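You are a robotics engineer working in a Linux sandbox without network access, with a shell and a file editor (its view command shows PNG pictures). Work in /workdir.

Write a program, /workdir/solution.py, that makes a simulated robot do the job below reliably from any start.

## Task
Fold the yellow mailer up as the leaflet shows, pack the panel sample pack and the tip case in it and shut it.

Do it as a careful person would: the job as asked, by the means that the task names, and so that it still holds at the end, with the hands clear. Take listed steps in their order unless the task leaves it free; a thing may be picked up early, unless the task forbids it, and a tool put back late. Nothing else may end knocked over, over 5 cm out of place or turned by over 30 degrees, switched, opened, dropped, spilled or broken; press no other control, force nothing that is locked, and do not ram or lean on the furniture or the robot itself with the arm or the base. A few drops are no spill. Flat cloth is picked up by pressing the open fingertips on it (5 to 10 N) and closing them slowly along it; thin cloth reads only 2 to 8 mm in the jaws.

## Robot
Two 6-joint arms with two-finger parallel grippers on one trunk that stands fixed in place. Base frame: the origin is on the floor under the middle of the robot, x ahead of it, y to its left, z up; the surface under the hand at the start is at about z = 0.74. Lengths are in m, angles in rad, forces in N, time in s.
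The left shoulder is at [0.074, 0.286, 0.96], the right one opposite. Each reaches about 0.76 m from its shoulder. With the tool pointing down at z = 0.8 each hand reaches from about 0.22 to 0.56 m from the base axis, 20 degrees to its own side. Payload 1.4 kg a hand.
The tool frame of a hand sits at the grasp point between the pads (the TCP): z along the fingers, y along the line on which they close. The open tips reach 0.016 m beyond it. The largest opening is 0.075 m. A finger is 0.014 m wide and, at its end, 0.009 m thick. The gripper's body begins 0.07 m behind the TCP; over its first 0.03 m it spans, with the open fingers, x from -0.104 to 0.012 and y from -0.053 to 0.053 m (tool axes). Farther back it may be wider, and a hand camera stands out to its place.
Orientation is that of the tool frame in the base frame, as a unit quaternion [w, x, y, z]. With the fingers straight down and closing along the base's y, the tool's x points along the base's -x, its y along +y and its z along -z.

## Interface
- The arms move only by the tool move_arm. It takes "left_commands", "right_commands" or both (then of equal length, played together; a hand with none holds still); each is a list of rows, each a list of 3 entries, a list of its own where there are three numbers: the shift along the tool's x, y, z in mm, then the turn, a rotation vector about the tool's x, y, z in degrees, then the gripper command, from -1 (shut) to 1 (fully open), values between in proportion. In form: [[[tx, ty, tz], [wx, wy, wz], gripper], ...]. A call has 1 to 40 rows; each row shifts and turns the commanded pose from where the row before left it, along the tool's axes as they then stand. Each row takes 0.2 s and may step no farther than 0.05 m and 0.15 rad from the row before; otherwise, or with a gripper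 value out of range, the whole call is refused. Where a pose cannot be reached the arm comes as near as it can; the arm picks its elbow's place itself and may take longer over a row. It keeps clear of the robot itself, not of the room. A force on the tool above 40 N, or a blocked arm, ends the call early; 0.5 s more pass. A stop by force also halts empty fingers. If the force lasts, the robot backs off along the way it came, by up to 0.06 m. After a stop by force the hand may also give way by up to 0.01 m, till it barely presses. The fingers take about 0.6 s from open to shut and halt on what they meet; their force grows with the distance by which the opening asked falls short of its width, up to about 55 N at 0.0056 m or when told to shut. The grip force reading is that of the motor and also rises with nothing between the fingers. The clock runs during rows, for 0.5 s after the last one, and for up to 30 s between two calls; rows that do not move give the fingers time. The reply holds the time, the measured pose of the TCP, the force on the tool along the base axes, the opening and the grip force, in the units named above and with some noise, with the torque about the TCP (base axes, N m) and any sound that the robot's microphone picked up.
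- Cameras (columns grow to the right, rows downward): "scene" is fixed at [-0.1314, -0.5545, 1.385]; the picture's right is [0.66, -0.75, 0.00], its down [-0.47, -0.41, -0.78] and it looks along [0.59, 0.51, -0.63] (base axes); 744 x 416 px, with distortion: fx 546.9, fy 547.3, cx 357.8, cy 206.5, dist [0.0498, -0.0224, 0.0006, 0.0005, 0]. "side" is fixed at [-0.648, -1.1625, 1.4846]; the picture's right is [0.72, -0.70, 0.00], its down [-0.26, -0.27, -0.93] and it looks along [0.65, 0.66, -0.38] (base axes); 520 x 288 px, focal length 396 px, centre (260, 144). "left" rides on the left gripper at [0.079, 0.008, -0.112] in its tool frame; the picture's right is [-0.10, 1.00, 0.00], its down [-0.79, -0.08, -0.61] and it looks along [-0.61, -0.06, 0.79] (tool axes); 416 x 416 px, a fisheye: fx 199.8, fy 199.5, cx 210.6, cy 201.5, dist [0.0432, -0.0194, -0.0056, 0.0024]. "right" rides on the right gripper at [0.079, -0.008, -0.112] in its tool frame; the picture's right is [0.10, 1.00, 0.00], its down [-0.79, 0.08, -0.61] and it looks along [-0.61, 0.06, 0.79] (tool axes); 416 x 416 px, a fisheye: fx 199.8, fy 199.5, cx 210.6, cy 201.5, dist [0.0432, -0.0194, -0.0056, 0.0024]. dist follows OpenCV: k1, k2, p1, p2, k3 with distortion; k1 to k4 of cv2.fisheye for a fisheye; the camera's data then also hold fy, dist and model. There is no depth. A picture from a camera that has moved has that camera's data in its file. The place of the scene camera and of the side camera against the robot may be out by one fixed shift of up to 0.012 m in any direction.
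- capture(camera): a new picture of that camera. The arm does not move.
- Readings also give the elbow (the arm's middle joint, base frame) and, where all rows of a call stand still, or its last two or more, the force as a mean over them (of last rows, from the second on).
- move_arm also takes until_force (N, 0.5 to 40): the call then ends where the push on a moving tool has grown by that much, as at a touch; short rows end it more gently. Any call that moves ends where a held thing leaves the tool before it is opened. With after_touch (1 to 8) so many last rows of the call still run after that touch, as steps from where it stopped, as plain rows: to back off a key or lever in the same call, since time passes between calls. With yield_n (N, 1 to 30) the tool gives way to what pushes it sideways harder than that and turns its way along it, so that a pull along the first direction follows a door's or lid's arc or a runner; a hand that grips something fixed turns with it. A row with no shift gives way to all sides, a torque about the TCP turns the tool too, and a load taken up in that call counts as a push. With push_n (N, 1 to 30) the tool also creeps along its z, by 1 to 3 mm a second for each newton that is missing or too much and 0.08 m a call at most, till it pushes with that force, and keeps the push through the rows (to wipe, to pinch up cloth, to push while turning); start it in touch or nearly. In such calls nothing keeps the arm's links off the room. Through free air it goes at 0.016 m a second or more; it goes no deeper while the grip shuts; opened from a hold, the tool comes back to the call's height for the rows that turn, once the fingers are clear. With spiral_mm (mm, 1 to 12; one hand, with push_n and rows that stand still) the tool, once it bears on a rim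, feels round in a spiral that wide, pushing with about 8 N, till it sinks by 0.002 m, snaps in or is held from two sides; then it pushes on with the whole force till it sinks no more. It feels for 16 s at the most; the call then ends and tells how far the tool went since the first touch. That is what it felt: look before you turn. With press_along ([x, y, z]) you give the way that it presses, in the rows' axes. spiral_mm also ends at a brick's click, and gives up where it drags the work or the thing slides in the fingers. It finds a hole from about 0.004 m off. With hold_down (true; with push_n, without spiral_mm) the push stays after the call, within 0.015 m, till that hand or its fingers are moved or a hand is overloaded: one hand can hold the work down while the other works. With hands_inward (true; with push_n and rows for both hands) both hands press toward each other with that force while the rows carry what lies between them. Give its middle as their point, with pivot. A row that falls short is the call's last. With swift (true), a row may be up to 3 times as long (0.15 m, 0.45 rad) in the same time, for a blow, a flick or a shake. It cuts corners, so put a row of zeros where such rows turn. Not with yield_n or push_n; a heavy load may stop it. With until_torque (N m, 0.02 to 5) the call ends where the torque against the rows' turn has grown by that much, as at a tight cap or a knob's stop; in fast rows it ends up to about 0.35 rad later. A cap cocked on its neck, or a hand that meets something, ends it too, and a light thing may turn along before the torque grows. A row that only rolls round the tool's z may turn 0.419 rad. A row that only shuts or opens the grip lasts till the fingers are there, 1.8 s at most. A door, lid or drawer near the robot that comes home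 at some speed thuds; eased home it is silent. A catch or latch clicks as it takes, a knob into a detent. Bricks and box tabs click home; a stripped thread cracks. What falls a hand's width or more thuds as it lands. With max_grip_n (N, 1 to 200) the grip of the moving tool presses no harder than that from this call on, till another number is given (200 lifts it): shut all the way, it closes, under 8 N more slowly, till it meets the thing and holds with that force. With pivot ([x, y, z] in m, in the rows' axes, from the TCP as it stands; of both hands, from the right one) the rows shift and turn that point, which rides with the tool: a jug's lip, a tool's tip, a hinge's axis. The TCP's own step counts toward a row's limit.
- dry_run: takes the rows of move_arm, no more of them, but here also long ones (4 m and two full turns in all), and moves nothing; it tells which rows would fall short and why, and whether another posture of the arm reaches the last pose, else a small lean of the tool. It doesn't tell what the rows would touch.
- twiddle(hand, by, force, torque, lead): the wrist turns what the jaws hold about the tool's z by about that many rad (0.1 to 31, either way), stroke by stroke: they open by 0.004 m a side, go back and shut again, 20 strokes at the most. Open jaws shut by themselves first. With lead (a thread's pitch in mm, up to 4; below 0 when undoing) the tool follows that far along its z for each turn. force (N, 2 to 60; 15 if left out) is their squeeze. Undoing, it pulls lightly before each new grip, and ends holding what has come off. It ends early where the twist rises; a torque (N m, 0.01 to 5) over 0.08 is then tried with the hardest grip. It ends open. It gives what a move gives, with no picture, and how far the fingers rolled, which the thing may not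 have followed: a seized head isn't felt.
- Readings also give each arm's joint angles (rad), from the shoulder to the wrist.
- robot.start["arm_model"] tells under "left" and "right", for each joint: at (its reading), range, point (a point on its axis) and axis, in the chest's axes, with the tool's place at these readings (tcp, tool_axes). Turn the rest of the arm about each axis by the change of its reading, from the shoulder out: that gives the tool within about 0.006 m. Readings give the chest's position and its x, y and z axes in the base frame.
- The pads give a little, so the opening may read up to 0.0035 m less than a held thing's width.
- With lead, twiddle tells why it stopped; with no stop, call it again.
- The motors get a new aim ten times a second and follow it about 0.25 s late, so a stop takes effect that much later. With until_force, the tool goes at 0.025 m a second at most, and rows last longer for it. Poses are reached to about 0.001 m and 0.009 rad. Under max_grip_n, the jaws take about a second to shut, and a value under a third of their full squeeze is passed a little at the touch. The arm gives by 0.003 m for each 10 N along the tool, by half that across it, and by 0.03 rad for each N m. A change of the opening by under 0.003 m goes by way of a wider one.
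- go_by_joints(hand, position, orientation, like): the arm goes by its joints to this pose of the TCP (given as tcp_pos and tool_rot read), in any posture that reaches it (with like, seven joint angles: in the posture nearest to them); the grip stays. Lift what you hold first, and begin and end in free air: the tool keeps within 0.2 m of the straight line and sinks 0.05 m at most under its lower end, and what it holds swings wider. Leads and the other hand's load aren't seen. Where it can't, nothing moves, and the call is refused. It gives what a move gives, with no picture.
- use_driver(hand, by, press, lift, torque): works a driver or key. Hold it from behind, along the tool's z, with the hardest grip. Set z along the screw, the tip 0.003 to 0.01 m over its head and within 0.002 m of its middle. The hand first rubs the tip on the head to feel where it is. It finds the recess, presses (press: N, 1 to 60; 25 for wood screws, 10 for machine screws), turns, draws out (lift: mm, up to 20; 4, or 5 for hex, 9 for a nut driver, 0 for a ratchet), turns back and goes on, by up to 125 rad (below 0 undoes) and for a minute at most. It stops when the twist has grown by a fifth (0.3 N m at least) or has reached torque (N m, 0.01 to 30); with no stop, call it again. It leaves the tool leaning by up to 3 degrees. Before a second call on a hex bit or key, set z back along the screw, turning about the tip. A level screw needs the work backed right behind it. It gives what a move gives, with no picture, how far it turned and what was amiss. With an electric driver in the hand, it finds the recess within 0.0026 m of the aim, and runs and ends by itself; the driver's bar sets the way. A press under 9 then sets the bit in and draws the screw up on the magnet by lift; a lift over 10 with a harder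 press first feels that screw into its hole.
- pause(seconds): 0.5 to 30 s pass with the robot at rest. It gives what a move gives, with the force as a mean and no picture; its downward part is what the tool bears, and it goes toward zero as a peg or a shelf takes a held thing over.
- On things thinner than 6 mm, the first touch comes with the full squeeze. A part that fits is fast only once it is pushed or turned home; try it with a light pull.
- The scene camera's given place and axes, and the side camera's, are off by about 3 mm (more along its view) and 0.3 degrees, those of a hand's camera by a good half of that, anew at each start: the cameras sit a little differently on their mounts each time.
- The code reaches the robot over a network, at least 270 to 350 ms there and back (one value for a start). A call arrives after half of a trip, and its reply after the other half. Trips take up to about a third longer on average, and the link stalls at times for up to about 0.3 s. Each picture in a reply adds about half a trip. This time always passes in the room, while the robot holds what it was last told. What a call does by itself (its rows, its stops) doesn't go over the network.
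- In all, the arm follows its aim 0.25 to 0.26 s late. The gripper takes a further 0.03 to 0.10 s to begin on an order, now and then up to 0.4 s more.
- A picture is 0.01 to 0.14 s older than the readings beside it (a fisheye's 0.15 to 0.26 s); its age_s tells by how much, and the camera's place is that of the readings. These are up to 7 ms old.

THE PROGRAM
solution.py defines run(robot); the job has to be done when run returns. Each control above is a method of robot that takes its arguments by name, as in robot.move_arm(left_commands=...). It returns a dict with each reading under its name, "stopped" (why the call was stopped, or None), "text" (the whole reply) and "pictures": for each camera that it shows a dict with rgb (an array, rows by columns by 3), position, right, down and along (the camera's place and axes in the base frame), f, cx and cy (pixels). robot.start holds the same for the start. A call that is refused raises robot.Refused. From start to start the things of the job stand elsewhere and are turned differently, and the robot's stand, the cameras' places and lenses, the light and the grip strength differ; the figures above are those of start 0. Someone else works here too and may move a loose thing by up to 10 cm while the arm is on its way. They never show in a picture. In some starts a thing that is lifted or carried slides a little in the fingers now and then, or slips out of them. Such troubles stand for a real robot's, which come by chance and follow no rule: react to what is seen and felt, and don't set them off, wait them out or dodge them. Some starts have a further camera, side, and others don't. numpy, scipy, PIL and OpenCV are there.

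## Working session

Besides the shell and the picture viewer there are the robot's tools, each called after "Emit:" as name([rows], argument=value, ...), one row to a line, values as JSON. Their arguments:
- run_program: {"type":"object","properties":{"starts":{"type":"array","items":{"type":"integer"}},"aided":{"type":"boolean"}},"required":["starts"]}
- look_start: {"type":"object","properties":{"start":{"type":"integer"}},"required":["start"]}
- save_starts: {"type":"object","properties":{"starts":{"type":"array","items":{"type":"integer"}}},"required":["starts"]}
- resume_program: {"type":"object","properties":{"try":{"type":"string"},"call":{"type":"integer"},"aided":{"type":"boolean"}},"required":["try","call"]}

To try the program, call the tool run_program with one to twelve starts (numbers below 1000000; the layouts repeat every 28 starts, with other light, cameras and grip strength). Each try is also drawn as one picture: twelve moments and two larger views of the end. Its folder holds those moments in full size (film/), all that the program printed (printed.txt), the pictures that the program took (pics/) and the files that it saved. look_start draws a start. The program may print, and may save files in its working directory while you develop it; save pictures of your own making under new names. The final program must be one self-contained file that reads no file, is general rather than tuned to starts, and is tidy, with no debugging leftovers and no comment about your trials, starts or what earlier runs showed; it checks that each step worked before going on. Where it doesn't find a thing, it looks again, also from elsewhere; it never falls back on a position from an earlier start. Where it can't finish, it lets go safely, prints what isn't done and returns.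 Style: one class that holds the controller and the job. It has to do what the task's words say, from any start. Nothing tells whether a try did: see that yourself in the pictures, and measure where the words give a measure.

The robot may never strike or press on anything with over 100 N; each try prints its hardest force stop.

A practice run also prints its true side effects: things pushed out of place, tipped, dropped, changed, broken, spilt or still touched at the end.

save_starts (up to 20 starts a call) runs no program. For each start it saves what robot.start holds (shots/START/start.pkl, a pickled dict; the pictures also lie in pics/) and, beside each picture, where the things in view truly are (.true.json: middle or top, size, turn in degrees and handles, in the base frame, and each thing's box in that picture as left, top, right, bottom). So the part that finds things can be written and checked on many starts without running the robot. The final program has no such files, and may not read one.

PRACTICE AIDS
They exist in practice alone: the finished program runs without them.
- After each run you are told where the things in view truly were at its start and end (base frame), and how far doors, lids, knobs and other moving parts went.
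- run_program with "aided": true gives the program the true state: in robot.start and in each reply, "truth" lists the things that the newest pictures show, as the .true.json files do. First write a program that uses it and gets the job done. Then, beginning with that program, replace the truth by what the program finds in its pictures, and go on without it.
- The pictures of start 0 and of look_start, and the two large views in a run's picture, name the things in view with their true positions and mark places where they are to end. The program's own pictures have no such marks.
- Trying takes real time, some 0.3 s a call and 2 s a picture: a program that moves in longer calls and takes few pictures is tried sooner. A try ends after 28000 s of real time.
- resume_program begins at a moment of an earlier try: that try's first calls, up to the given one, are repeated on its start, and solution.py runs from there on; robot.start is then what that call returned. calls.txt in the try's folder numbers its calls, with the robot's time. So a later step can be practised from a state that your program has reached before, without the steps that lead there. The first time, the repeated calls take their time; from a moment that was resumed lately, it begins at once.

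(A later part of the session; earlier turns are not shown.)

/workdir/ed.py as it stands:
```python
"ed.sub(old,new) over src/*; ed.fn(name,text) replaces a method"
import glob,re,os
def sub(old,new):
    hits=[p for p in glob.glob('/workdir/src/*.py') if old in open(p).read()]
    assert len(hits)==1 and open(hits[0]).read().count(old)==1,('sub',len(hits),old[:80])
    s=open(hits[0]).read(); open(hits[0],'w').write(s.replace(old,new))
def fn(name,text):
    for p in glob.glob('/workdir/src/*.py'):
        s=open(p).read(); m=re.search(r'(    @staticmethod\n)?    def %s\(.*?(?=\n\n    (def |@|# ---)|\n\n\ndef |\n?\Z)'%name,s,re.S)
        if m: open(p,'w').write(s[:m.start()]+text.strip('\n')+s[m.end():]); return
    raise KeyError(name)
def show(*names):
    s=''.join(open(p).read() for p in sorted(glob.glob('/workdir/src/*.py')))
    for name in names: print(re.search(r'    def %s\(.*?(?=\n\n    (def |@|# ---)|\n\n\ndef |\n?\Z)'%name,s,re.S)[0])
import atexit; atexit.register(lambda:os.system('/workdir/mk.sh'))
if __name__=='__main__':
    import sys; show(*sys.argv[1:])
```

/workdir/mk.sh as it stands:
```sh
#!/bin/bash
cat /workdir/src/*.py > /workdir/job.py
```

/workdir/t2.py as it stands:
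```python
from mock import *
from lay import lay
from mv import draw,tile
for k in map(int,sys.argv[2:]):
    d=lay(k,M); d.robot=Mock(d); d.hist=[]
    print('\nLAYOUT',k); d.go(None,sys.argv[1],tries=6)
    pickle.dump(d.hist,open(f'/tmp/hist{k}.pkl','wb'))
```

```bash
cd /workdir && cat src/e_move.py; cat src/a_head.py
```

```text
    # ------------------------------------------------------------------ moving

    def at(self, tip, facing, lean=(0, 0), across=0.0):
        """A hand's pose in the base frame, from its pose at the box."""
        return self.box() @ tool(tip, facing, lean, across)

    def posture(self, side, goal, margin=0.03):
        return self.solve(side, goal, self.postures(side, goal), margin)

    def aim(self, side, goal):
        """The pose to command so that the hand truly comes to the goal."""
        joints = self.posture(side, goal, -.05)[0]
        command = goal
        for _ in range(2):
            actual = self.corrected(side, joints, self.weight_torques(side, joints), self.state)
            command = self.forward(side, joints) @ inverse(actual) @ goal
            joints = self.solve(side, command, joints, -.05)[0]
        return command

    def rebase(self, side):
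        """Take the measured pose for the commanded one; right only while the hand is free."""
        self.command[side] = self.forward(side, self.joints(side))

    def play(self, side, path, slack=13, **options):
        """Run a list of (commanded pose, opening). Where a row ends a call for a harmless reason, the others follow."""
        hitches = 0
        while path:
            rows = []
            for pose, self.opening[side] in path[:40]:
                step, self.command[side] = inverse(self.command[side]) @ pose, pose
                rows.append([step[:3, 3].tolist(), np.degrees(turn_vector(step[:3, :3])).tolist(),
                             float(np.clip(self.opening[side] / 37.5 - 1, -1, 1))])
            self.reading = self.robot.move_arm(**{HAND[side] + "_commands": rows}, **options)
            stopped, text, last = self.reading["stopped"], self.reading["text"], len(rows)
            self.clicks += text.count("click")
            short = re.search(r"row (\d+): .*?short by ([\d.]+) m and ([\d.]+) rad", text)
            if stopped or short:
                self.rebase(side)
                if stopped and ("left the tool" not in stopped or side in self.holding):
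                    raise Mishap(stopped.split(";")[0])
                if short and (1000 * float(short[2]) > slack or 100 * float(short[3]) > slack or hitches > 15):
                    self.tried["short"] += 1
                    raise Mishap(f"the {HAND[side]} arm fell short")
                last, hitches = min(int((short or re.search(r"row (\d+)", stopped) or (0, last))[1]), last), hitches + 1
                path[last:last + 1] = [(pose, opening) for goal, opening in path[last:last + 1] for pose in steps_to(self.command[side], goal, 45)]
            self.opening[side], path = path[last - 1][1], path[last:]

    @staticmethod
    def apart(a, b):
        """How far (about mm) two poses lie from each other."""
        return np.linalg.norm(np.r_[a[:3, 3] - b[:3, 3], 100 * turn_vector(a[:3, :3].T @ b[:3, :3])])

    def line(self, side, goals, step=10.0, opening=None):
        """Rows through the goals in straight lines. A goal may come with an opening of its own."""
        path, pose, width = [], self.command[side], self.opening[side] if opening is None else opening
        for goal in goals:
            goal, wanted = goal if isinstance(goal, tuple) else (goal, width)
            poses = steps_to(pose, self.aim(side, goal), step)
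            path += zip(poses, np.linspace(width, wanted, len(poses) + 1)[1:])
            pose, width = poses[-1], wanted
        return path

    def move(self, side, *goals, step=10.0, opening=None, **options):
        self.play(side, self.line(side, goals, step, opening), **options)

    def stay(self, side, rows, opening=None, **options):
        self.play(side, [(self.command[side], self.opening[side] if opening is None else opening)] * rows, **options)

    def between(self, side, start, target):
        """Poses on the way from one posture to another by the joints, in steps that a row may take."""
        arm, count = self.arms[side], 1
        while True:
            poses = np.eye(4)
            for point, axis, angles in zip(arm["points"], arm["axes"], np.linspace(start - arm["zero"], target - arm["zero"], count + 1).T):
                turns = np.tile(np.eye(4), (count + 1, 1, 1))
                turns[:, :3, :3] = Rotation.from_rotvec(np.outer(angles, axis)).as_matrix()
                poses = poses @ frame(place=point) @ turns @ frame(place=-point)
            poses = poses @ arm["hand"]
            steps = np.linalg.inv(poses[:-1]) @ poses[1:]
            longest = max(np.linalg.norm(steps[:, :3, 3], axis=1).max() / 36, Rotation.from_matrix(steps[:, :3, :3]).magnitude().max() / .13)
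            if longest <= 1:
                return poses[1:]
            count = int(count * longest) + 1

    def drawn_in(self, side, pose, least=0):
        """A pose moved toward the arm's foot, till the arm is not nearly straight. There its force readings run wild."""
        inward = (self.arms[side]["points"][0] - apply(pose, (0, 0, -200))) * (1, 1, 0)
        poses = np.array([frame(place=inward * shift / np.linalg.norm(inward)) @ pose for shift in range(least, 260, 15)])
        return poses[np.argmax(self.linkage(side, poses)[0][:, 2] > .7)]

    def draw_in(self, side):
        """Bend an arm that is nearly straight, a row at a time."""
        for _ in range(5):
            self.rebase(side)
            if self.linkage(side, self.command[side])[0][2] < .5:
                with contextlib.suppress(Mishap):
                    self.play(side, [(steps_to(self.command[side], self.drawn_in(side, self.command[side], 45), 48)[0], self.opening[side])])

    def relaxed(self, side, pose):
        """A pose leaned a little about the fingertips, if that gives the arm the room that it lacks."""
        if self.ease(side, pose) > 6:
            return pose
        leans, tip = lattice(*[np.arange(-16, 17, 4)] * 2, 0).reshape(-1, 3), frame(place=apply(pose, (0, 0, TIP)))
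        poses = np.array([tip @ frame(turn(np.radians(lean))) @ inverse(tip) @ pose for lean in leans])
        lost = np.minimum(self.hand_room(side, poses, 40) - min(self.hand_room(side, pose, 40), 15), 0)
        return poses[np.argmax(np.minimum(self.ease(side, poses), 8) + lost - np.linalg.norm(leans, axis=1) / 4)]

    def travel(self, side, goal, opening=None, come_what_may=False):
        """Go to a pose through free air, by the shortest way over a few stations that keeps clear of everything."""
        if self.explored and not come_what_may and self.ease(side, goal) < -25:
            raise Mishap(f"the {HAND[side]} arm has no room")
        self.rebase(side)
        ends, opening = np.array([self.true_pose(side), goal]), self.opening[side] if opening is None else opening

        def margins(poses):
            own, room = self.margins(side, poses)
            return np.stack([own, np.minimum(room + 12, self.hand_room(side, poses, max(opening, self.opening[side])))], -1)

        def lack(poses):
            poses = poses @ inverse(self.command[side]) @ ends[0]
            away = np.linalg.norm(apply(poses, (0, 0, -60))[:, None] - apply(ends, (0, 0, -60)), axis=-1)[..., None]
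            wanted = np.minimum((at_ends - (4, 3) + away * (.1, .2)).min(1), (0, 28))
            return max(0, (wanted - margins(poses)).max())

        stations = [self.perch(side)]
        for end in ends:
            lifted = [raised(end, max(30, self.state[BOX][2] + height - end[2, 3])) for height in (130, 200, 270)]
            stations += [self.drawn_in(side, pose) for pose in [end @ frame(place=(0, 0, -60)), *lifted]] + [self.drawn_in(side, lifted[2], 120)]
        joints = np.vstack([self.joints(side), self.posture(side, self.aim(side, goal))[0],
                            np.clip(self.postures(side, np.array(stations)), *(self.arms[side]["range"] + (.1, -.1)).T)])
        costs, at_ends, legs = np.linalg.norm((joints[:, None] - joints) * (350, 350, 300, 200, 200, 80), axis=-1) + 40, margins(ends), {}
        while True:
            before, way = shortest_path(costs, indices=0, return_predecessors=True)[1], [1]
            while way[0]:
                way.insert(0, before[way[0]])
            way = list(zip(way, way[1:]))
            if all(leg in legs for leg in way):
                break
            for leg in set(way) - set(legs):
                poses = self.between(side, *joints[list(leg)])
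                legs[leg] = poses, lack(poses)
                costs[leg] += 25 * legs[leg][1] + 2 * legs[leg][1] ** 2
        self.note("lack %.0f" % max(legs[leg][1] for leg in way)) if max(legs[leg][1] for leg in way) > 10 else 0
        if self.explored and not come_what_may and max(legs[leg][1] for leg in way) > 32:
            raise Mishap(f"the {HAND[side]} hand finds no free way")
        self.play(side, [(pose, opening) for leg in way for pose in (*legs[leg][0], legs[leg][0][-1])], slack=45)

    def perch(self, side):
        """Where a hand waits: drawn in, and as far to its own side as the walls allow once they are known."""
        if not self.walls and side < 0:
            return self.arms[side]["hand"]
        bearings = -side * np.arange(15, -51, -5) if self.walls else np.array([-15])
        poses = planar(*self.arms[side]["points"][0, :2], 0, bearings) @ tool((190, 0, 1050), 180, (-30, 0))
        return poses[np.argmax(np.minimum(self.ease(side, poses), 22))]

    def park(self, side):
        self.let_go(side)
        if self.apart(self.true_pose(side), self.perch(side)) > 30:
            self.travel(side, self.perch(side), come_what_may=True)

    def rise(self, side, height):
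        """Straight up, till the fingertips are that high over the table."""
        self.rebase(side)
        self.move(side, self.relaxed(side, raised(self.true_pose(side), max(0.0, height - self.where(side)[2]))), step=20, slack=30)

    def settle(self, side, goal, tolerance=1.0):
        """In free air, correct what the soft joints have left over."""
        if self.linkage(side, self.aim(side, goal))[0][2] < .05:
            raise Mishap(f"the {HAND[side]} arm would be stretched")
        for _ in range(3):
            self.rebase(side)
            if np.linalg.norm(apply(self.true_pose(side), (0, 0, TIP)) - apply(goal, (0, 0, TIP))) < tolerance:
                break
            self.move(side, goal)
        self.rebase(side)

    def wait(self, seconds):
        self.reading = self.robot.pause(seconds=seconds)

    def width(self, side):
        return self.reading[HAND[side] + "_gripper_width"] * 1000

    def push(self, side, rows, force, **options):
        """Stand still and press straight down."""
        self.stay(side, rows, push_n=force, press_along=self.downward(side), **options)

    def downward(self, side):
        return (-self.true_pose(side)[2, :3]).tolist()

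    def touch_down(self, side, force):
        """From just above the card, come down on it softly and then press, harder by steps while the joints' friction allows."""
        self.push(side, 7, 4)
        pushed = 4
        while pushed < force and self.strain(side) < 23:
            pushed = min(pushed + 7, force)
            self.push(side, 3, pushed)
        return pushed

    def strain(self, side):
        return np.linalg.norm(self.reading[HAND[side] + "_ft_force"])

    def press_down(self, side, force=12):
        """Press down, and keep pressing while the other hand works."""
        self.push(side, 2, self.touch_down(side, force), hold_down=True)

    def follow(self, side, goal, tolerance, most, carrier=lambda: np.eye(4)):
        """Against a load, lead the soft arm to a goal, which may ride on something that gives way. Tells by how much it is missed."""
        pose, opening = goal if isinstance(goal, tuple) else (goal, self.opening[side])
        for _ in range(4):
            self.move(side, (frame(place=self.lead[side]) @ carrier() @ pose, opening), step=6)
            missing = apply(carrier() @ pose, (0, 0, TIP)) - apply(self.true_pose(side), (0, 0, TIP))
            lead = self.lead[side] + missing * (1, 1, .6)
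            self.lead[side] = lead * min(1, most / np.linalg.norm(lead))
            if np.linalg.norm(missing) < tolerance:
                break
        return np.linalg.norm(missing)

    def set_box(self, pose):
        self.state[BOX] += (*(pose[:2, 3] - self.state[BOX][:2]), 0, wrap(heading(pose) - self.state[BOX][3]))
"""Fold a roll-end mailer, pack two items in it and shut it, with two arms.

Lengths are in mm and angles in degrees unless a name says otherwise. The box frame sits
on the table under the middle of the mailer's floor, x to its right, y toward its lid.
The right hand works on the side x > 0 and the left hand on the side x < 0.
"""
import contextlib
import re
from collections import Counter
from functools import partial
from itertools import chain, islice

import cv2
import numpy as np
from scipy import ndimage
from scipy.sparse.csgraph import shortest_path
from scipy.spatial.transform import Rotation

HAND = {-1: "left", 1: "right"}
END = {-1: "-", 1: "+"}
JOINTS = [0, 1, 3, 4, 5, 6]
UP = np.array([0.0, 0.0, 1.0])
TIP = 16.0
CARD = 2.7
TABLE_GUESS = 740.0
# The wall on the left stands at least this far beyond the bench's edge.
WALL_GAP = 20.0
# The robot's beam overhangs the table up to this x, too low for an upright wall to pass under it.
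BEAM = 172.0
# How far the front wall is held outward to get it from under the beam.
LOW = 40.0
MAP_CORNER, MAP_STEP, MAP_SIZE = np.array([0.0, -750.0]), 5.0, (190, 290)
ITEMS = {"tip case": (104, 26, 17), "sample pack": (66, 44, 18)}
# Where the fingertips let each item go, in the box frame, and how far the hand leans forward there.
BERTHS = {"tip case": ((4, 27, 14), 18), "sample pack": ((4, -14, 16), 0)}


def mirrored(half):
    return half + [(-x, y) for x, y in half[::-1]]


# Panels of the flat blank: parent, direction away from the crease, place of the crease
# along that direction, outline. A name that ends in + or - tells the side of the box.
PANELS = {
    "floor": (None, (0, 0), 0, mirrored([(88.2, -54), (88.2, 54)])),
    "front": ("floor", (0, -1), 54, mirrored([(4, -102.5), (9, -106), (11, -112.4), (85, -112.4), (85, -54)])),
    "back": ("floor", (0, 1), 54, mirrored([(85, 54), (85, 113.1)])),
    "lid": ("back", (0, 1), 113.1, mirrored([(77, 113.1), (77, 217.6)])),
    "tuck": ("lid", (0, 1), 217.6,
             mirrored([(72, 217.6), (72, 251), (70.5, 259), (66.2, 265.4), (60, 269.7), (52, 271.2)])),
}
EAR = [(85, 56.8), (131, 57), (134, 60), (134, 96.5), (110, 109.5), (85, 111)]
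for _sign, _end in ((1, "+"), (-1, "-")):
    for _name, _parent, _crease, _outline in (
            ("front ear", "front", 85, [(x, -y) for x, y in EAR]),
            ("back ear", "back", 85, EAR),
            ("outer", "floor", 88.2, [(88.2, -55.3), (147.2, -55.3), (147.2, 55.3), (88.2, 55.3)]),
            ("top", "outer" + _end, 147.2, [(147.2, -51), (154.2, -51), (154.2, 51), (147.2, 51)]),
            ("inner", "top" + _end, 154.2,
             [(154.2, -51), (211, -48), (211, -38), (214, -36), (214, -20), (211, -18),
              (211, 18), (214, 20), (214, 36), (211, 38), (211, 48), (154.2, 51)]),
            ("wing", "lid", 77, [(77, 115.5), (95, 122.5), (105, 131), (115, 143), (126.3, 160),
                                 (126.3, 194.5), (77, 211.8)])):
        PANELS[_name + _end] = (_parent, (_sign, 0), _crease, [(_sign * x, y) for x, y in _outline])
INDEX = {name: i for i, name in enumerate(PANELS)}
CREASE_AXES = np.array([(way[1], -way[0], 0) for _, way, _, _ in PANELS.values()], float)
CREASE_POINTS = np.array([(way[0] * crease, way[1] * crease, CARD / 2) for _, way, crease, _ in PANELS.values()])
# RIDES[i, k] tells whether panel i turns with the crease of panel k.
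RIDES = np.eye(len(PANELS), dtype=bool)
for _name, (_parent, *_) in list(PANELS.items())[1:]:
    RIDES[INDEX[_name]] |= RIDES[INDEX[_parent]]

# The hands' most demanding poses in each step, for work on the side x > 0: the working (1) or
# the other (-1) hand, its fingertips in the box frame, its facing and its lean.
STEPS = {
    "book": [(1, (50, -81, 10), 0, (8, 0)), (1, (50, 143, 80), 0, (8, 12)), (1, (50, 40, 130), 0, (8, -32)),
             (1, (50, -5, 108), 0, (8, -20)), (-1, (-60, 100, 5), 180, (-38, 14)), (-1, (-150, 115, 130), 180, (-30, -8))],
    "front": [(1, (55, -112, 32), 0, (30, 0)), (1, (55, -10, 20), 0, (30, 0)), (-1, (-62, 22, 5), 180, (-30, -8))],
    "ears": [(1, (163, 96, 16), -90, (43, -15)), (1, (160, 20, 28), 0, (43, -20)), (1, (55, 35, 18), 0, (43, -20)),
             (1, (162, -80, 20), 0, (43, -12)), (1, (60, -30, 20), 0, (43, 14)), (-1, (-38, -56, 24), 180, (-27, -6))],
    "roll": [(1, (225, -8, 12), -90, (40, -33)), (1, (64, -8, 76), -90, (35, -33)), (1, (75, -8, 17), -90, (0, -33)),
             (-1, (-85, 22, 30), -90, (0, -44)), (-1, (-87, 42, 49), -90, (0, -21)), (-1, (-87, 24, 125), -90, (0, -21))],
    "pack": [],
    "wing": [(1, (115, 113, 105), 0, (55, 0)), (1, (54, 50, 105), 0, (55, 0)), (1, (115, 113, 165), 0, (55, 0)),
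             (-1, (-85, -8, 35), -90, (0, -33)), (-1, (-85, -35, 77), -90, (0, -33))],
    "last wing": [(1, (115, 113, 105), 0, (66, 0)), (1, (54, 50, 105), 0, (66, 0)), (1, (115, 113, 165), 0, (66, 0)),
                  (-1, (-85, -15, 40), -90, (0, -47)), (-1, (-85, -51, 74), -90, (0, -47))],
    "tuck": [(1, (120, 100, 194), -90, (15, -8)), (1, (0, 100, 194), -90, (15, -8)), (1, (0, 15, 145), -90, (15, -22)),
             (-1, (-64, 62, 111), 180, (-66, 0)), (-1, (-115, 62, 130), 180, (-66, 0)), (-1, (-120, 62, 185), 180, (-62, 0))],
    "shut": [(1, (0, 50, 205), 0, (25, 0)), (1, (0, 30, 150), 0, (25, -35)), (1, (0, -50, 60), 0, (25, -20))],
}

# Layout of the estimated state: per arm, its joints' offsets, sags and gains and the errors
# of its foot and of its camera's mount; the error of the picture in hand; the box's x, y, z
# and yaw; the angle of every crease.
ARM = {-1: slice(0, 30), 1: slice(30, 60)}
SHOT = slice(60, 66)
BOX = slice(66, 70)
FOLD = 70
ARM_SPREAD = ([.01, .015, .015, .035, .03, .04] + [1e-4, .0015, .004, .01, .006, 1e-4] + [.005, .005, .008, .012, .005, .002]
              + [9, 4, 4] + [.012] * 3 + [1.5] * 3 + [.003] * 3)
SHOT_SPREAD = [.6] * 3 + [.004] * 3


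def turn(vector):
    """Rotation matrix of a rotation vector in radians."""
    return cv2.Rodrigues(np.array(vector, float))[0]


def turn_vector(rotation):
    return cv2.Rodrigues(np.array(rotation, float))[0].ravel()


def frame(rotation=np.eye(3), place=(0, 0, 0)):
    pose = np.zeros((4, 4))
    pose[:3, :3], pose[:3, 3], pose[3, 3] = rotation, place, 1
    return pose


def inverse(pose):
    return frame(pose[:3, :3].T, -pose[:3, :3].T @ pose[:3, 3])


def apply(pose, points):
    """Points moved by a pose, or by each of an array of poses."""
    points = np.asarray(points, float)
    if pose.ndim == 2:
        return points @ pose[:3, :3].T + pose[:3, 3]
    if points.ndim == 1:
        return apply(pose, points[None])[..., 0, :]
    moved = pose[..., :3, :].reshape(-1, 4) @ np.vstack([points.T, np.ones(len(points))])
    return moved.reshape(*pose.shape[:-2], 3, len(points)).swapaxes(-1, -2)


def raised(pose, height):
    return frame(place=UP * height) @ pose


def planar(x, y, z, yaw):
    """Level pose, or an array of them."""
    x, y, z, yaw = np.broadcast_arrays(x, y, z, np.radians(yaw))
    cos, sin, zero = np.cos(yaw), np.sin(yaw), np.zeros(yaw.shape)
    entries = [cos, -sin, zero, x, sin, cos, zero, y, zero, zero, zero + 1, z, zero, zero, zero, zero + 1]
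    return np.stack(entries, -1).reshape(*yaw.shape, 4, 4)


def lattice(*axes):
    return np.stack(np.meshgrid(*axes, indexing="ij"), -1)


def blend(a, b, share):
    rotation = a[:3, :3] @ turn(share * turn_vector(a[:3, :3].T @ b[:3, :3]))
    return frame(rotation, a[:3, 3] + share * (b[:3, 3] - a[:3, 3]))


def steps_to(a, b, step):
    """Poses that lead from one pose to another in steps that a row may take."""
    change = inverse(a) @ b
    count = max(1, int(np.ceil(max(np.linalg.norm(change[:3, 3]) / step, np.linalg.norm(turn_vector(change[:3, :3])) / .11))))
    return [blend(a, b, k / count) for k in range(1, count + 1)]


def polar(angle):
    return np.array([np.cos(np.radians(angle)), np.sin(np.radians(angle))])


def wrap(angle):
    return (angle + 180) % 360 - 180


def tool(tip, facing, lean=(0, 0), across=0.0):
    """Pose of a hand that points down, with its fingertips at `tip`.

    `facing` is the heading of the side that carries the camera, `lean` tips the wrist toward
    (x, y) by that many degrees, and `across` moves the point meant along the jaws' line.
    """
    rotation = turn(np.cross(UP, np.radians([*lean, 0]))) @ turn(UP * np.radians(facing)) @ np.diag([1., -1, -1])
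    return frame(rotation, np.asarray(tip, float) - rotation @ (0, across, TIP))


def leaning(angle):
    """A turn about the front wall's crease, outward."""
    crease = frame(place=(0, -54, CARD / 2))
    return crease @ frame(turn((np.radians(angle), 0, 0))) @ inverse(crease)


def heading(pose):
    return np.degrees(np.arctan2(pose[..., 1, 0], pose[..., 0, 0]))


class Mishap(Exception):
    """Raised where a step has gone wrong and is to be begun again."""


class Impasse(Exception):
    """Raised where the job cannot go on without harm."""


class MailerJob:
    def __init__(self, robot):
        self.robot = robot
        self.reading = robot.start
        self.arms = {side: self.read_arm(robot.start["arm_model"][name]) for side, name in HAND.items()}
        self.command = {side: self.forward(side, self.joints(side)) for side in HAND}
        self.opening = {side: 75.0 for side in HAND}
        self.lead = {side: np.zeros(3) for side in HAND}
        self.mounts = {side: [] for side in HAND}
        self.walls, self.items, self.sizes, self.table_colour = [], {}, dict(ITEMS), {}
        self.holding, self.packed, self.locked, self.moves, self.clicks = {}, set(), set(), dict.fromkeys(ITEMS, 0), 0
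        self.explored, self.tried, self.setbacks, self.last_seen, self.freed = False, Counter(), [], {}, False
        self.clutter = self.support = np.full(MAP_SIZE[::-1], 300.0)
        self.build_card_model()
        self.forget()

    def forget(self):
        """Begin the estimate of the arms' errors and of the blank's place anew."""
        self.state = np.zeros(FOLD + len(PANELS))
        self.state[BOX] = 400, -50, TABLE_GUESS, 0
        self.cov = np.diag(np.square(ARM_SPREAD * 2 + SHOT_SPREAD + [100, 100, 8, 50] + [.3] * len(PANELS)))
```

```bash
cd /workdir && sed -n 1,330p src/f_hold.py
```

```text
    # ------------------------------------------------------------------ holding and moving the box

    def note(self, *what):
        pass

    def look(self, side, touched=()):
        return self.match(self.snap(side), touched)

    def watch(self, side, angles=(), shift=3, yaw=2.5):
        """Look again after a touch that has left creases at about these angles: name -> (angle, spread)."""
        for name in self.loose_creases():
            self.loosen(FOLD + INDEX[name], 1.5 if self.angle(name) > 15 else .4)
        for name, (angle, spread) in dict(angles).items():
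            self.expect(name, angle, spread)
        self.box_may_have_moved(shift, yaw)
        if self.look(side, list(angles)) > .16:
            raise Mishap("the mailer does not look as it should")

    def vantage(self, side, height, swings=(0,), lean=(0, 0), aside=0, over=None):
        """A pose in reach that is nearly over the box, or over a point of the table, and the room that it has."""
        middle = (apply(self.box(), (0, 40 if self.angle("back") < 30 else 0, 0)) if over is None else over) + UP * height
        bearing = np.degrees(np.arctan2(*(self.arms[side]["points"][0] - middle)[1::-1]))
        shifts = lattice(np.arange(-100, 201, 20), np.arange(-100, 101, 20), 0).reshape(-1, 3)
        poses = np.vstack([planar(*middle, bearing) @ planar(*shifts.T, 0) @ tool((0, aside, 0), swing, lean) for swing in swings])
        rooms = np.minimum(self.ease(side, poses), self.hand_room(side, poses, 75) - 15)
        best = np.argmax(4 * np.minimum(rooms, 25) - np.tile(np.linalg.norm(shifts, axis=1), len(swings)))
        return poses[best], rooms[best]

    def view_of(self, spot, height):
        """The hand that can best look at a point of the table, and its pose."""
        views = [(side, *self.vantage(side, height, (0, 45, -45), over=spot)) for side in HAND]
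        return max(views, key=lambda view: 4 * min(view[2], 10) - np.linalg.norm(view[1][:2, 3] - spot[:2]))[:2]

    def overlook(self, first=1):
        """With both hands free, see from high up how the box stands, and search the table for it if need be."""
        for side in HAND:
            self.let_go(side)
        for side, pose in [(first, None), (-first, None), *self.viewpoints()]:
            view, room = self.vantage(side, 215, (0, 45, -45)) if pose is None else (pose, 1)
            if room < 0:
                continue
            self.park(-side)
            self.travel(side, view, 75)
            shot, known = self.snap(side), (self.state.copy(), self.cov.copy())
            if pose is not None:
                self.state = self.search(shot, 340, 180)[0]
            self.box_may_have_moved(5, 3)
            for name in self.loose_creases():
                self.loosen(FOLD + INDEX[name], 4 if self.angle(name) > 15 else 1)
            if self.match(shot, self.loose_creases()) < .08 and shot["card"][self.outline(shot, self.state)].sum() > 1500:
                return
            self.state, self.cov = known
        raise Mishap("the mailer is not in sight")

    def approach(self, side, pose, opening, *creases):
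        """Go to a pose near the box, and make sure from there that the box, and these creases, still stand as they did."""
        before = self.box()
        self.travel(side, self.relaxed(side, pose), opening)
        self.watch(side, {name: (self.angle(name), 5) for name in creases}, 1.5, 1)
        if self.apart(before, self.box()) > 30:
            raise Mishap("the mailer has moved")

    def posed(self, angles):
        """The panels' frames with some creases at other angles."""
        state = self.state.copy()
        for name, angle in angles.items():
            state[FOLD + INDEX[name]] = angle
        return self.panel_frames(state)

    def pin(self, side, place, lean, force):
        """Press the card onto the table with shut fingertips, and keep pressing."""
        self.let_go(side)
        pose = lambda height: self.at((side * place[0], place[1], height), 90 - 90 * side, (side * lean[0], lean[1]))
        self.approach(side, pose(70), 0)
        near = pose(CARD + 5 + np.hypot(*lean) / 7)
        self.move(side, near, step=15)
        self.settle(side, near)
        self.holding[side] = "pin", side
        self.press_down(side, force)
        self.note("pinned", side)

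    def clasp(self, side, grip, thinnest=.9, thickest=7):
        """Shut the jaws, and check that they hold card."""
        self.stay(side, 4, 0, max_grip_n=200)
        self.holding[side] = grip
        self.note(grip[0], side)
        if not thinnest < self.width(side) < thickest:
            raise Mishap(f"the {HAND[side]} hand missed the {grip[0]}")

    def grip_poses(self, kind, end, outward=1):
        """Poses in the box frame by which a hand comes to hold one end of the box, with its camera outward (1) or inward (-1)."""
        if kind == "wall":
            y, z, lean = (-15, 40, 47) if self.angle("tuck") > 30 else (-8, 35, 33)
            return [tool((85 * end, y, height), -90, (0, -lean)) for height in (85, z)]
        if kind == "upright front":
            start, last = (tool((38 * end, -54 - 24 / np.tan(np.radians(angle)), 24), 90 - 90 * end, (27 * end, angle - 90))
                           for angle in (np.clip(self.angle("front"), 70, 90), 84))
            return [start @ frame(place=(0, 0, -75)), start, last]
        upright = tool(((56 - 6 * outward) * end, -54, 20), 90 - 90 * end * outward, (8 * end * (outward > 0), 0))
        return [frame(place=(0, -27, z)) @ upright for z in (68, -12)] + [leaning(LOW * (kind == "low front")) @ upright]

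    def grip_room(self, side, grip, boxes):
        """How well a grip can be taken with the box at each of the poses."""
        return np.min([self.ease(side, boxes @ pose) for pose in self.grip_poses(*grip)], 0)

    def take(self, side, kind, end=None, outward=1):
        """Have the hand hold the box, by one of its grips."""
        grip = kind, side if end is None else end, outward
        if self.holding.get(side) != grip:
            if kind not in ("ear", "lid") and self.grip_room(side, grip, self.box()) < -12:
                raise Mishap(f"the {kind} is out of the {HAND[side]} hand's reach")
            self.let_go(side)
            if kind != "lid" or -side not in self.holding:
                self.park(-side)
            {"front": self.grip_front, "low front": self.grip_front, "upright front": self.grip_astride, "wall": self.grip_astride,
             "ear": self.grip_back_ear, "lid": self.grip_lid}[kind](side, grip)

    def let_go(self, side, angles=()):
        """Open the jaws and draw the hand clear of what it holds."""
        if self.holding.get(side, (None,))[0] in ITEMS and self.holds(side):
            self.rise(side, 110)
            self.travel(side, raised(self.holding[side][1], 50))
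            return self.set_down(side, raised(self.holding[side][1], 1), 60, 16)
        kind = self.holding.pop(side, (None,))[0]
        if kind in ITEMS:
            self.items.pop(kind, None)
            self.last_seen[kind] = np.r_[self.true_pose(side)[:2, 3], self.state[BOX][2]]
            self.stay(side, 3, 75, max_grip_n=200)
        elif kind == "front":
            self.rebase(side)
            pose, out = self.true_pose(side), -self.box()[:3, 1]
            ways = [frame(place=out * far) @ pose for far in (22, 15, 8)]
            end = next((way for way in ways if self.ease(side, np.array([way, way @ frame(place=(0, 0, -62))])).min() > 10), ways[-1])
            self.move(side, (pose, 12), (frame(place=out * 6) @ pose, 40), (end, 72), step=6, slack=30)
            angles = {"front": (48, 11), **dict(angles)}
        elif kind not in (None, "pin"):
            self.stay(side, 3, 34)
        if kind:
            self.rebase(side)
            clear = self.true_pose(side) @ frame(place=(0, 0, -50 if kind in ("lid", "wall") else -62))
            above = self.relaxed(side, raised(clear, {"lid": 60, "wall": 30}.get(kind, 20)))
            self.move(side, *[clear] * (kind != "wall"), above, step=15, slack=30)
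            self.watch(side, angles)

    def grip_front(self, side, grip):
        """Take the half raised front wall from above; it comes into line with the jaws as they close and rise with its edge."""
        def astride(angle, slack):
            cos, sin = polar(angle)
            depth = min(58.4 * (polar(start)[1] + max(sin - polar(max(start, 58))[1], 0)) - 6, 40)
            span = (depth * cos + CARD) / sin
            shift = leaning(lean * (angle - start) / (90 - start)) @ frame(place=(0, span / 2 - 58.4 * cos, 58.4 * sin - depth - 20))
            return self.box() @ shift @ self.grip_poses("front", *grip[1:])[-1], min(span + slack, 75)

        start, lean = min(self.angle("front"), 85), LOW * (grip[0] == "low front")
        self.approach(side, raised(astride(start, 24)[0], 80), astride(start, 24)[1], "front")
        start = min(self.angle("front"), 85)
        self.move(side, astride(start, 24))
        self.settle(side, astride(start, 24)[0], 2)
        self.move(side, astride(start, 10), astride(start, 2))
        self.move(side, *[astride(angle, -1) for angle in np.linspace(start, 90, 13)], astride(90, 0), astride(90, 0), max_grip_n=12)
        self.note("astride", side)
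        self.stay(side, 2, 9)
        self.move(side, self.box() @ self.grip_poses(*grip)[-1], step=4)
        self.clasp(side, grip)
        self.watch(side, {"front": (90 - lean, 4)}, 6)

    def grip_astride(self, side, grip):
        """Take a finished side wall, or the creased front wall, from above."""
        self.approach(side, self.box() @ self.grip_poses(*grip)[0], 36)
        goals = [self.box() @ pose for pose in self.grip_poses(*grip)]
        self.move(side, *goals)
        self.settle(side, goals[-1], 1.2)
        if grip[0] == "wall":
            return self.clasp(side, grip, 4, 14)
        self.clasp(side, grip)
        self.watch(side, {"front": (84, 3)})

    def grip_back_ear(self, side, grip):
        """Take a back ear, bring the back wall upright by it and press the box down."""
        def astride(angle):
            ear = self.posed({"back": angle, "back ear" + END[side]: 90})[INDEX["back ear" + END[side]]]
            return self.at(apply(ear, (side * 117, 84, CARD / 2)), -90, (0, 47 - angle))

        self.approach(side, raised(astride(self.angle("back")) @ frame(place=(0, 0, -50)), 30), 32)
        start = self.angle("back")
        self.move(side, astride(start) @ frame(place=(0, 0, -50)), astride(start))
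        self.settle(side, astride(start), 1.5)
        self.clasp(side, grip)
        self.move(side, *[raised(astride(angle), 2) for angle in np.linspace(start, 85, 3)], step=6)
        self.press_down(side, 6)
        self.watch(side, {"back": (87, 3), "back ear" + END[side]: (90, 2)})
        self.trim_back(side)

    def trim_back(self, side):
        """Have the back wall a little short of upright, where a side flap can pass the lid and go in."""
        for _ in range(3):
            self.note("trim", side)
            if 85 < self.angle("back") < 89.3:
                return
            hinge = self.box() @ frame(place=(0, 54, 0))
            self.rebase(side)
            turned = hinge @ frame(turn((np.radians(86.5 - self.angle("back")), 0, 0))) @ inverse(hinge)
            self.move(side, raised(turned @ self.true_pose(side), 3))
            self.press_down(side, 6)
            self.watch(side, {"back": (87, 2.5)})

    def at_lid(self, side, out, up, inward, lean):
        """Pose of a hand that comes from the side, with its jaws across the lid's plane."""
        lid = self.panel_frames(self.state)[INDEX["lid"]] @ frame(turn((-np.pi / 2, 0, 0)), (0, 113.1, CARD / 2))
        return self.box() @ lid @ tool((side * out, -inward, up), 90 - 90 * side, (side * lean, 0))

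    def grip_lid(self, side, grip):
        """Take the upright lid from the side, over its flat wing."""
        self.approach(side, self.at_lid(side, 120, 125, 0, 62), 36)
        self.move(side, self.at_lid(side, 112, 110, 0, 62), self.at_lid(side, 100, 68, 0, 66), self.at_lid(side, 64, 50, 0, 66))
        self.settle(side, self.at_lid(side, 64, 50, 0, 66), 1.5)
        self.clasp(side, grip)

    def carry(self, side, way):
        """Slide the box, which the hand holds, through places (x, y, z, yaw). If it catches, it forces the jaws open."""
        self.park(-side)
        self.rebase(side)
        hold, places, width = inverse(self.box()) @ self.true_pose(side), np.vstack([self.state[BOX], *way]), self.width(side)
        places[:, 3] = np.unwrap(places[:, 3], period=360)
        places[1:-1] = (places[:-2] + 2 * places[1:-1] + places[2:]) / 4
        goals = [raised(planar(*place), 4) @ hold for place in places] + [planar(*places[-1]) @ hold]
        for first in range(0, len(goals), 3):
            self.move(side, *goals[first:first + 3], step=12)
            if self.width(side) > width + 3:
                self.tried["blocked"] += 1
                self.move(side, *goals[first:first + 2][::-1], planar(*places[max(first - 1, 0)]) @ hold, step=12)
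                self.placed(side, hold)
                raise Mishap("the mailer has caught on something")
        self.placed(side, hold)

    def placed(self, side, hold, angles=()):
        """Take the box's place from the hand that holds it, and check it in a picture."""
        self.set_box(self.true_pose(side) @ inverse(hold))
        self.watch(side, angles, 4)
        self.note("placed", side)
        if self.width(side) < .9:
            raise Mishap("the mailer has slipped out")

    def grips(self):
        """The ways in which the box can be moved as it is now: hand and grip."""
        held = [grip[0] for grip in self.holding.values()]
        if self.locked:
            return [(side, ("wall", side, 1)) for side in self.locked if self.lid_slope() > 70]
        if self.angle("front") > 65 and "front" not in held:
            return [(side, ("upright front", side, 1)) for side in HAND]
        kind = "front" if "front" in held or self.beam_room(self.state[BOX][None])[0] > -2 else "low front"
        return [(side, (kind, end, outward)) for side in HAND for end in HAND for outward in (1, -1)]

    def bring(self, step, side, favourite=None, load=None, regrip=True):
        """Slide the box to where there is room for a step, if need be by one grip after another and with items put aside."""
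        def judge(places):
            away = np.abs(wrap(places[:, 3] + 90))
            costs = 3000 + 10 * away
            if (away < 66).any():
                costs[away < 66] = self.fitness(step, side, places[away < 66], load)[1]
            return costs

        def uncovered(hand, grip, places):
            ease = self.ease(hand, planar(*places.T) @ self.grip_poses("front", *grip[1:])[-1])
            return 40 * np.maximum(12 - self.beam_room(places), 0) + 40 * np.maximum(6 - ease, 0)

        carried = 0
        for _ in range(9):
            if self.tried["search"] < 3:
                self.tried["search"] += not self.find_items()
            cost, regrip = judge(self.state[BOX][None])[0], regrip or not self.holding
            plans = [(cost + 25 - 50 * carried, 0, (), [])]
            usable = [(hand, grip) for hand, grip in self.grips()
                      if self.holding.get(hand) == grip or regrip and self.grip_room(hand, grip, self.box()) > 0]
            for hand, grip in usable * int(cost > 30):
                price, way = self.route(hand, grip, partial(uncovered, hand, grip) if grip[0] == "low front" else judge)
                plans += [(price + 25 * (self.holding.get(hand) != grip) + 25 * (hand != favourite), hand, grip, way)] * bool(way)
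            price, hand, grip, way = min(plans)
            if cost > 330 and regrip and self.grips() and (not usable or usable[0][1][0] == "low front" and price > 400):
                self.shove()
                continue
            free = way if step == "pack" else self.clear_way(step, side, way)
            if free is None:
                continue
            if not way:
                break
            self.take(hand, *grip)
            self.carry(hand, free)
            if grip[0] != "low front":
                carried += len(free) == len(way)
            elif len(free) == len(way):
                self.holding[hand] = "front", *grip[1:]
                self.turn_front(hand, 90)
        self.note("room %s %.0f %s" % (step, self.fitness(step, side, self.state[BOX][None], load)[0][0], self.state[BOX].round()))

    def clear_way(self, step, side, way):
        """Put aside an item that lies in the box's way or in a step's, or else give that part of the way which is free."""
        card = self.footprint(1)
        for count in [len(way)] + [len(way) // share for share in (2, 4) if len(way) >= 2 * share]:
            needed = [apply(planar(*place), card) for place in way[2:count]]
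            last = self.step_points(step, side, 1) if count == len(way) else card
            needed = np.vstack(needed + [apply(planar(*[self.state[BOX], *way][count]), last)])
            busy = self.distances(np.vstack([needed, apply(self.box(), card)]))
            blocking = [name for name in self.items if self.item_room(needed, *set(ITEMS) - {name}).min() < 5]
            awkward = [name for name in self.items if step == "book" and not self.moves[name] and name not in blocking
                       and self.best_grip(name, True, "mailer")[0] < 3 < self.best_grip(name, False)[0]]
            if any(self.stage(name, busy) for name in blocking + awkward if self.moves[name] < 5):
                return None
            if not blocking:
                return way[:count]
        return way

    def depths(self):
        """How deep each point of the card lies under something that stands on the table."""
        return -self.mapped(self.clutter, apply(self.box(), self.footprint(1)))

    def pull_out(self):
        """Draw the blank from under something that stands on it. If it is wedged so that the thing comes along, put both back."""
        def bare_strip():
            side, pose = self.view_of(spot, 215)
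            self.park(-side)
            self.let_go(side)
            self.travel(side, pose, 75)
            shot = self.snap(side)
            return self.lookup(self.bare_table(shot), self.project(shot, apply(inverse(self.camera(shot)), strip))).mean()

        def slide(places):
            hand, grip = max(self.grips(), key=lambda grip: self.grip_room(*grip, planar(*places.T)).min())
            self.take(hand, *grip)
```

```bash
cd /workdir && python3 ed.py snap nudge shove; grep -n "clicks" src/*.py; cat hx.py | head -60; cat tt.sh; ls runs | tail -30
```

```text
    def snap(self, side):
        return self.make_shot(side, self.robot.capture(camera=HAND[side])["pictures"][HAND[side]])
    def nudge(self, pose, points, normals, middle, gyration, merit, height=0, item=None):
        """Push the box or an item along the table, at that point of its rim which brings it nearest to a pose of high merit."""
        def clear(above, start, end):
            way = np.array(steps_to(above, start, 15) + steps_to(start, end, 15))
            return self.hand_room(side, start, 0) > 3 and (not item or self.hand_room(side, way, 0, item).min() > 6)

        goals = pose @ planar(*lattice(np.arange(-120, 121, 20), np.arange(-120, 121, 20), 0, np.arange(-45, 46, 15)).reshape(-1, 4).T)
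        pushes, arms = -50 * normals, points - middle
        spins = np.cross(arms, pushes)[:, 2] / (gyration ** 2 + (arms ** 2).sum(1))
        ends = pose @ planar(*(points + pushes).T, np.degrees(spins)) @ planar(*(-points).T, 0)
        marks = [(gyration, 0, 0), (-gyration, 0, 0)]
        far = np.linalg.norm(apply(ends, marks)[:, None] - apply(goals, marks), axis=-1).mean(-1)
        values, plans = (merit(goals) - far).max(1) + merit(ends) / 10, []
        points, ways = apply(pose, points * (1, 1, 0)), -normals @ pose[:3, :3].T
        for side in HAND:
            strokes, costs = [], []
            for point, way, value in zip(points, ways, values):
                bearing = np.degrees(np.arctan2(*(self.arms[side]["points"][0] - point)[1::-1]))
                shifts = np.array([frame(place=way * along + UP * up) for along, up in ((-20 - height, 60), (-20 - height, 7), (46, 7))])
                for lean in [size * way[:2] for size in (7, 18, 36)[:2 + (height > 0)]] + [size * polar(bearing) for size in (25, 42) if height]:
                    strokes += [shifts @ tool(point, facing, lean) for facing in bearing + np.arange(-100, 101, 25)]
                    costs += [np.linalg.norm(lean) / 10 - value] * 9
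            strokes = np.array(strokes)
            rooms = self.ease(side, strokes).min(1)
            costs = np.array(costs) - np.minimum(rooms, 15) / 3
            fit = (index for index in np.argsort(costs) if rooms[index] > 2 and clear(*strokes[index]))
            plans += [(costs[index], side, strokes[index]) for index in islice(fit, 1)]
        if not plans:
            raise Mishap("no place to push at is in reach")
        _, side, (above, start, end) = min(plans)
        self.park(-side)
        self.travel(side, above, 0)
        self.move(side, start)
        self.settle(side, start)
        self.push(side, 7, 3)
        shift = frame(place=end[:3, 3] - start[:3, 3])
        self.play(side, [(blend(self.command[side], shift @ self.command[side], k / 14), 0) for k in range(1, 15)],
                  push_n=3, press_along=self.downward(side))
        self.note("nudged", side)
        self.rise(side, 60)
        return side
    def shove(self):
        """Push the box toward a place where its front wall can be raised, or where it can be taken hold of."""
        def merit(boxes):
            places = np.c_[boxes[:, :3, 3], heading(boxes)]
            if self.angle("front") < 31:
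                reach = self.levers(boxes, [30])[1].max(0)
            else:
                grips = [(hand, (grip[0].replace("low ", ""), *grip[1:])) for hand, grip in self.grips()]
                reach = np.minimum(np.max([self.grip_room(*grip, boxes) for grip in grips], 0), self.beam_room(places) + 10)
            return 4 * np.minimum(reach, 20) + 3 * np.minimum(self.least(self.room(self.cells()), places, self.footprint()), 5)

        for side in HAND:
            self.let_go(side)
        if self.locked:
            rim, middle, gyration, height = (self.edge_owner == 0) & ~self.edge_cut & (self.edge_normal[:, 1] < -.5), 10, 60, 15
        else:
            lying = self.folded(self.panel_frames(self.state), self.edge_owner, self.edge_point)[:, 2] < 5
            rim, middle, gyration, height = lying & self.edge_cut & (self.panel_at(self.edge_point + 25 * self.edge_normal) < 0), 55, 120, 0
        side = self.nudge(self.box(), self.edge_point[rim][::2], self.edge_normal[rim][::2], (0, middle, CARD / 2), gyration, merit, height)
        self.box_may_have_moved(25, 8)
        self.overlook(side)
src/a_head.py:209:        self.holding, self.packed, self.locked, self.moves, self.clicks = {}, set(), set(), dict.fromkeys(ITEMS, 0), 0
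src/e_move.py:36:            self.clicks += text.count("click")
src/f_zfold.py:201:        self.clicks, curl = 0, self.angle(names[1]) + self.angle(names[2])
src/f_zfold.py:285:        if self.clicks:
src/f_zfold.py:289:        top, spread = (88, 3) if self.clicks else (74, 8)
"dev harness"
import resource,sys,pickle,glob,copy,types,os,ctypes,time
T0=time.time(); _c=ctypes.CDLL("libc.so.6"); _c.mallopt(-1,48<<20); _c.mallopt(-3,16<<20)
sys.path.insert(0,'/workdir')
from job import *
cv2.setNumThreads(1)
np.set_printoptions(suppress=True,precision=1,linewidth=200)
NAME={'front wall':'front','back wall':'back','lid':'lid','tuck flap':'tuck'}
for s_,e_ in (('left','-'),('right','+')):
    for a_,b_ in {'front ear':'front ear','back ear':'back ear','outer wall':'outer','wall top':'top','inner wall':'inner','lid wing':'wing'}.items(): NAME[s_+' '+a_]=b_+e_
SH=lambda n:n.replace('front ear','fe').replace('back ear','be').replace('front','F').replace('back','B').replace('outer','o').replace('inner','i').replace('top','t').replace('wing','w')
def marks(path):
    f=open(path+'/marks.pkl','rb'); o={}
    try:
        while 1: o.update(pickle.load(f))
    except EOFError: pass
    for m in o.values():
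        for k in ('clutter','support'): m['d'][k]=m['d'][k].astype(float)
    return o
class Spy:
    def __init__(s,robot,n0=0):
        s.robot=robot; s.start=robot.start; s.Refused=robot.Refused; s.n=n0; s.ang={}; s.things={}; s.fresh=set(); s.see(robot.start)
    def see(s,r):
        if 'truth' not in r: return
        s.fresh=set()
        for t in r['truth']:
            s.things[t['name']]=t
            if 'now' in t and t['name'][14:] in NAME: s.ang[NAME[t['name'][14:]]]=t['now']; s.fresh.add(NAME[t['name'][14:]])
    def info(s,r,kw):
        d=s.__dict__.get('d')
        if d is None: return ''
        side=-1 if 'left_commands' in kw else 1; old=d.reading; d.reading=r
        try:
            P=d.true_pose(side); own,room=d.margins(side,P); by=[f.name for f in traceback.extract_stack()[-8:-2] if f.name not in('move','play','act','achieve','take','stay','push','g')]
            return '{%s %s bend%.2f own%.0f room%.0f arm%.0f}'%('/'.join(by[-2:]),d.where(side).round().astype(int).tolist(),d.linkage(side,P)[0][2],own,room,d.arm_room(side,P,d.true_pose(-side)))
        finally: d.reading=old
    def __getattr__(s,k):
        f=getattr(s.robot,k)
        def g(**kw):
            r=f(**kw); s.n+=1; s.see(r)
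            if k!='dry_run':
                if r.get('stopped') and 'until_force' not in kw: print('  STOP#%d'%s.n,r['stopped'][:110],s.info(r,kw))
                for a,b in r.items():
                    if 'out of reach' in a: print('  SHORT#%d'%s.n,a[:5],str(b)[-110:].split('(')[-1].replace('the arm would ','').replace(' rad)',''),s.info(r,kw))
                for m in re.findall(r'[^\n]*(?:click|thud|crack|sound)[^\n]*',r.get('text','')): print('  #%d'%s.n,m[:90])
            return r
        return g
LOG=open('log.txt','w',buffering=1) if os.path.basename(os.path.dirname(os.getcwd()))=='runs' else sys.stdout
def print(*a): LOG.write(' '.join(map(str,a))+'\n')
import job,builtins,traceback,time
job.print=lambda *a:(print('!!',*a),builtins.print(str(a[0])[:90]))
class Dev(MailerJob):
    oracle=0; freed=False; quiet=0; hush=(); cap=2300; tried=Counter()
    def __init__(s,robot,run=None,mark=None):
        s.shots=[]; s.marks={}; s.gauge=np.zeros(4)
        if run is None: super().__init__(Spy(robot)); s.robot.d=s; return
        s.marks=marks(f'/workdir/runs/{run}'); m=copy.deepcopy(s.marks[mark]); s.marks={k:v for k,v in s.marks.items() if v['n']<=m['n']}
        s.__dict__.update(m['d']); s.robot=Spy(robot,m['n']); s.robot.ang={**m['ang'],**s.robot.ang}; s.robot.things={**m['things'],**s.robot.things}
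        if 't' in robot.start: s.reading=robot.start
        s.robot.d=s
#!/bin/bash
# tt.sh UNTIL layouts.. : mock runs on two cores
export MALLOC_TRIM_THRESHOLD_=1000000000 MALLOC_MMAP_THRESHOLD_=1000000000 OPENBLAS_NUM_THREADS=1
u=$1; shift; n=$(( ($#+1)/2 ))
if [ $# -gt 0 ]; then timeout 550 python3 t2.py $u ${@:1:$n} > /tmp/a.out 2>&1 &
timeout 550 python3 t2.py $u ${@:$((n+1))} > /tmp/b.out 2>&1; wait; fi
cat /tmp/a.out /tmp/b.out | grep -v "^While\|^Not done" | sed 's/!! Not done.*//; s/ fm:0.*//; s/While [^:]*://' | tr -d '\n' | sed "s/LAYOUT/\nL/g; s/  */ /g; s/\.\.*/./g; s/\['[^]]*\]//g; s/approach.travel/app/g; s/, /,/g" | cut -c1-${W:-600}; echo
095_start80
095_start81
096_start56
096_start57
096_start80
096_start81
097_start56
097_start57
097_start62
097_start67
097_start68
097_start69
097_start70
097_start72
097_start73
097_start77
097_start80
097_start81
098_start102
098_start103
098_start104
098_start106
098_start107
098_start110
098_start111
098_start86
098_start89
098_start92
098_start93
098_start94
```

```bash
cd /workdir && ls runs/098_start107; cat runs/098_start107/printed.txt | head -30; grep -n -i "click\|short" runs/098_start107/calls.txt | cut -c1-220 | head -20; sed -n 1,3p runs/098_start107/calls.txt | cut -c1-300; cat runs/098_start86/printed.txt | head -12;  cat runs/098_start102/printed.txt | head -12; cat runs/098_start111/printed.txt | head
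```

```text
calls.txt
film
film.png
pics
printed.txt
solution.py
While raising the front wall: stopped in row 1 (right hand): the force on the tool passed its limit at 40 N (the readings are from after the stop).
While folding the left back ear: stopped in row 1 (right hand): the force on the tool passed its limit at 40 N (the readings are from after the stop).
While rolling the left wall: the left arm fell short.
Not done: rolling the left wall, packing the tip case, packing the sample pack, folding the right wing, folding the tuck flap, folding the left wing, shutting the lid
1 1.9 s move_arm
2 4.4 s move_arm
3 4.7 s capture
While raising the front wall: stopped in row 1 (right hand): the force on the tool passed its limit at 40 N (the readings are from after the stop).
While folding the back wall: the tip case has moved.
While folding the right back ear: the tip case is not where it was.
While packing the tip case: the tip case is not in sight.
While packing the tip case: the tip case is not in sight.
While packing the tip case: the tip case is not in sight.
While packing the tip case: the tip case is not in sight.
While packing the tip case: the tip case is not in sight.
While packing the tip case: the tip case is not in sight.
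While packing the tip case: the tip case is not in sight.
While packing the tip case: the tip case is not in sight.
While packing the tip case: the tip case is not in sight.
While raising the front wall: stopped in row 1 (right hand): the force on the tool passed its limit at 40 N (the readings are from after the stop).
While folding the back wall: the tip case has moved.
While packing the tip case: no place to push at is in reach.
While packing the tip case: no place to push at is in reach.
While packing the tip case: no place to push at is in reach.
While packing the tip case: no place to push at is in reach.
While packing the tip case: no place to push at is in reach.
While packing the tip case: no place to push at is in reach.
While packing the tip case: no place to push at is in reach.
While packing the tip case: no place to push at is in reach.
While packing the tip case: no place to push at is in reach.
While packing the tip case: no place to push at is in reach.
The mailer is folded, packed and shut.
```

```bash
cd /workdir && cat t2.py | head -120; cat mk.sh fin.sh
```

```text
from mock import *
from lay import lay
from mv import draw,tile
for k in map(int,sys.argv[2:]):
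    d=lay(k,M); d.robot=Mock(d); d.hist=[]
    print('\nLAYOUT',k); d.go(None,sys.argv[1],tries=6)
    pickle.dump(d.hist,open(f'/tmp/hist{k}.pkl','wb'))
#!/bin/bash
cat /workdir/src/*.py > /workdir/job.py
#!/bin/bash
# fin.sh : job.py without the notes -> final.py
cd /workdir; ./mk.sh
python3 - <<'P'
import re
s=open('job.py').read()
s=s.replace('''    def note(self, *what):
        pass

''','')
s=re.sub(r'(?m)^ *self\.note\(.*\n','',s)
s=re.sub(r'(?m)^ *self\.why = .*\n','',s)
open('final.py','w').write(s)
compile(s,'final.py','exec')
P
wc -l final.py
```

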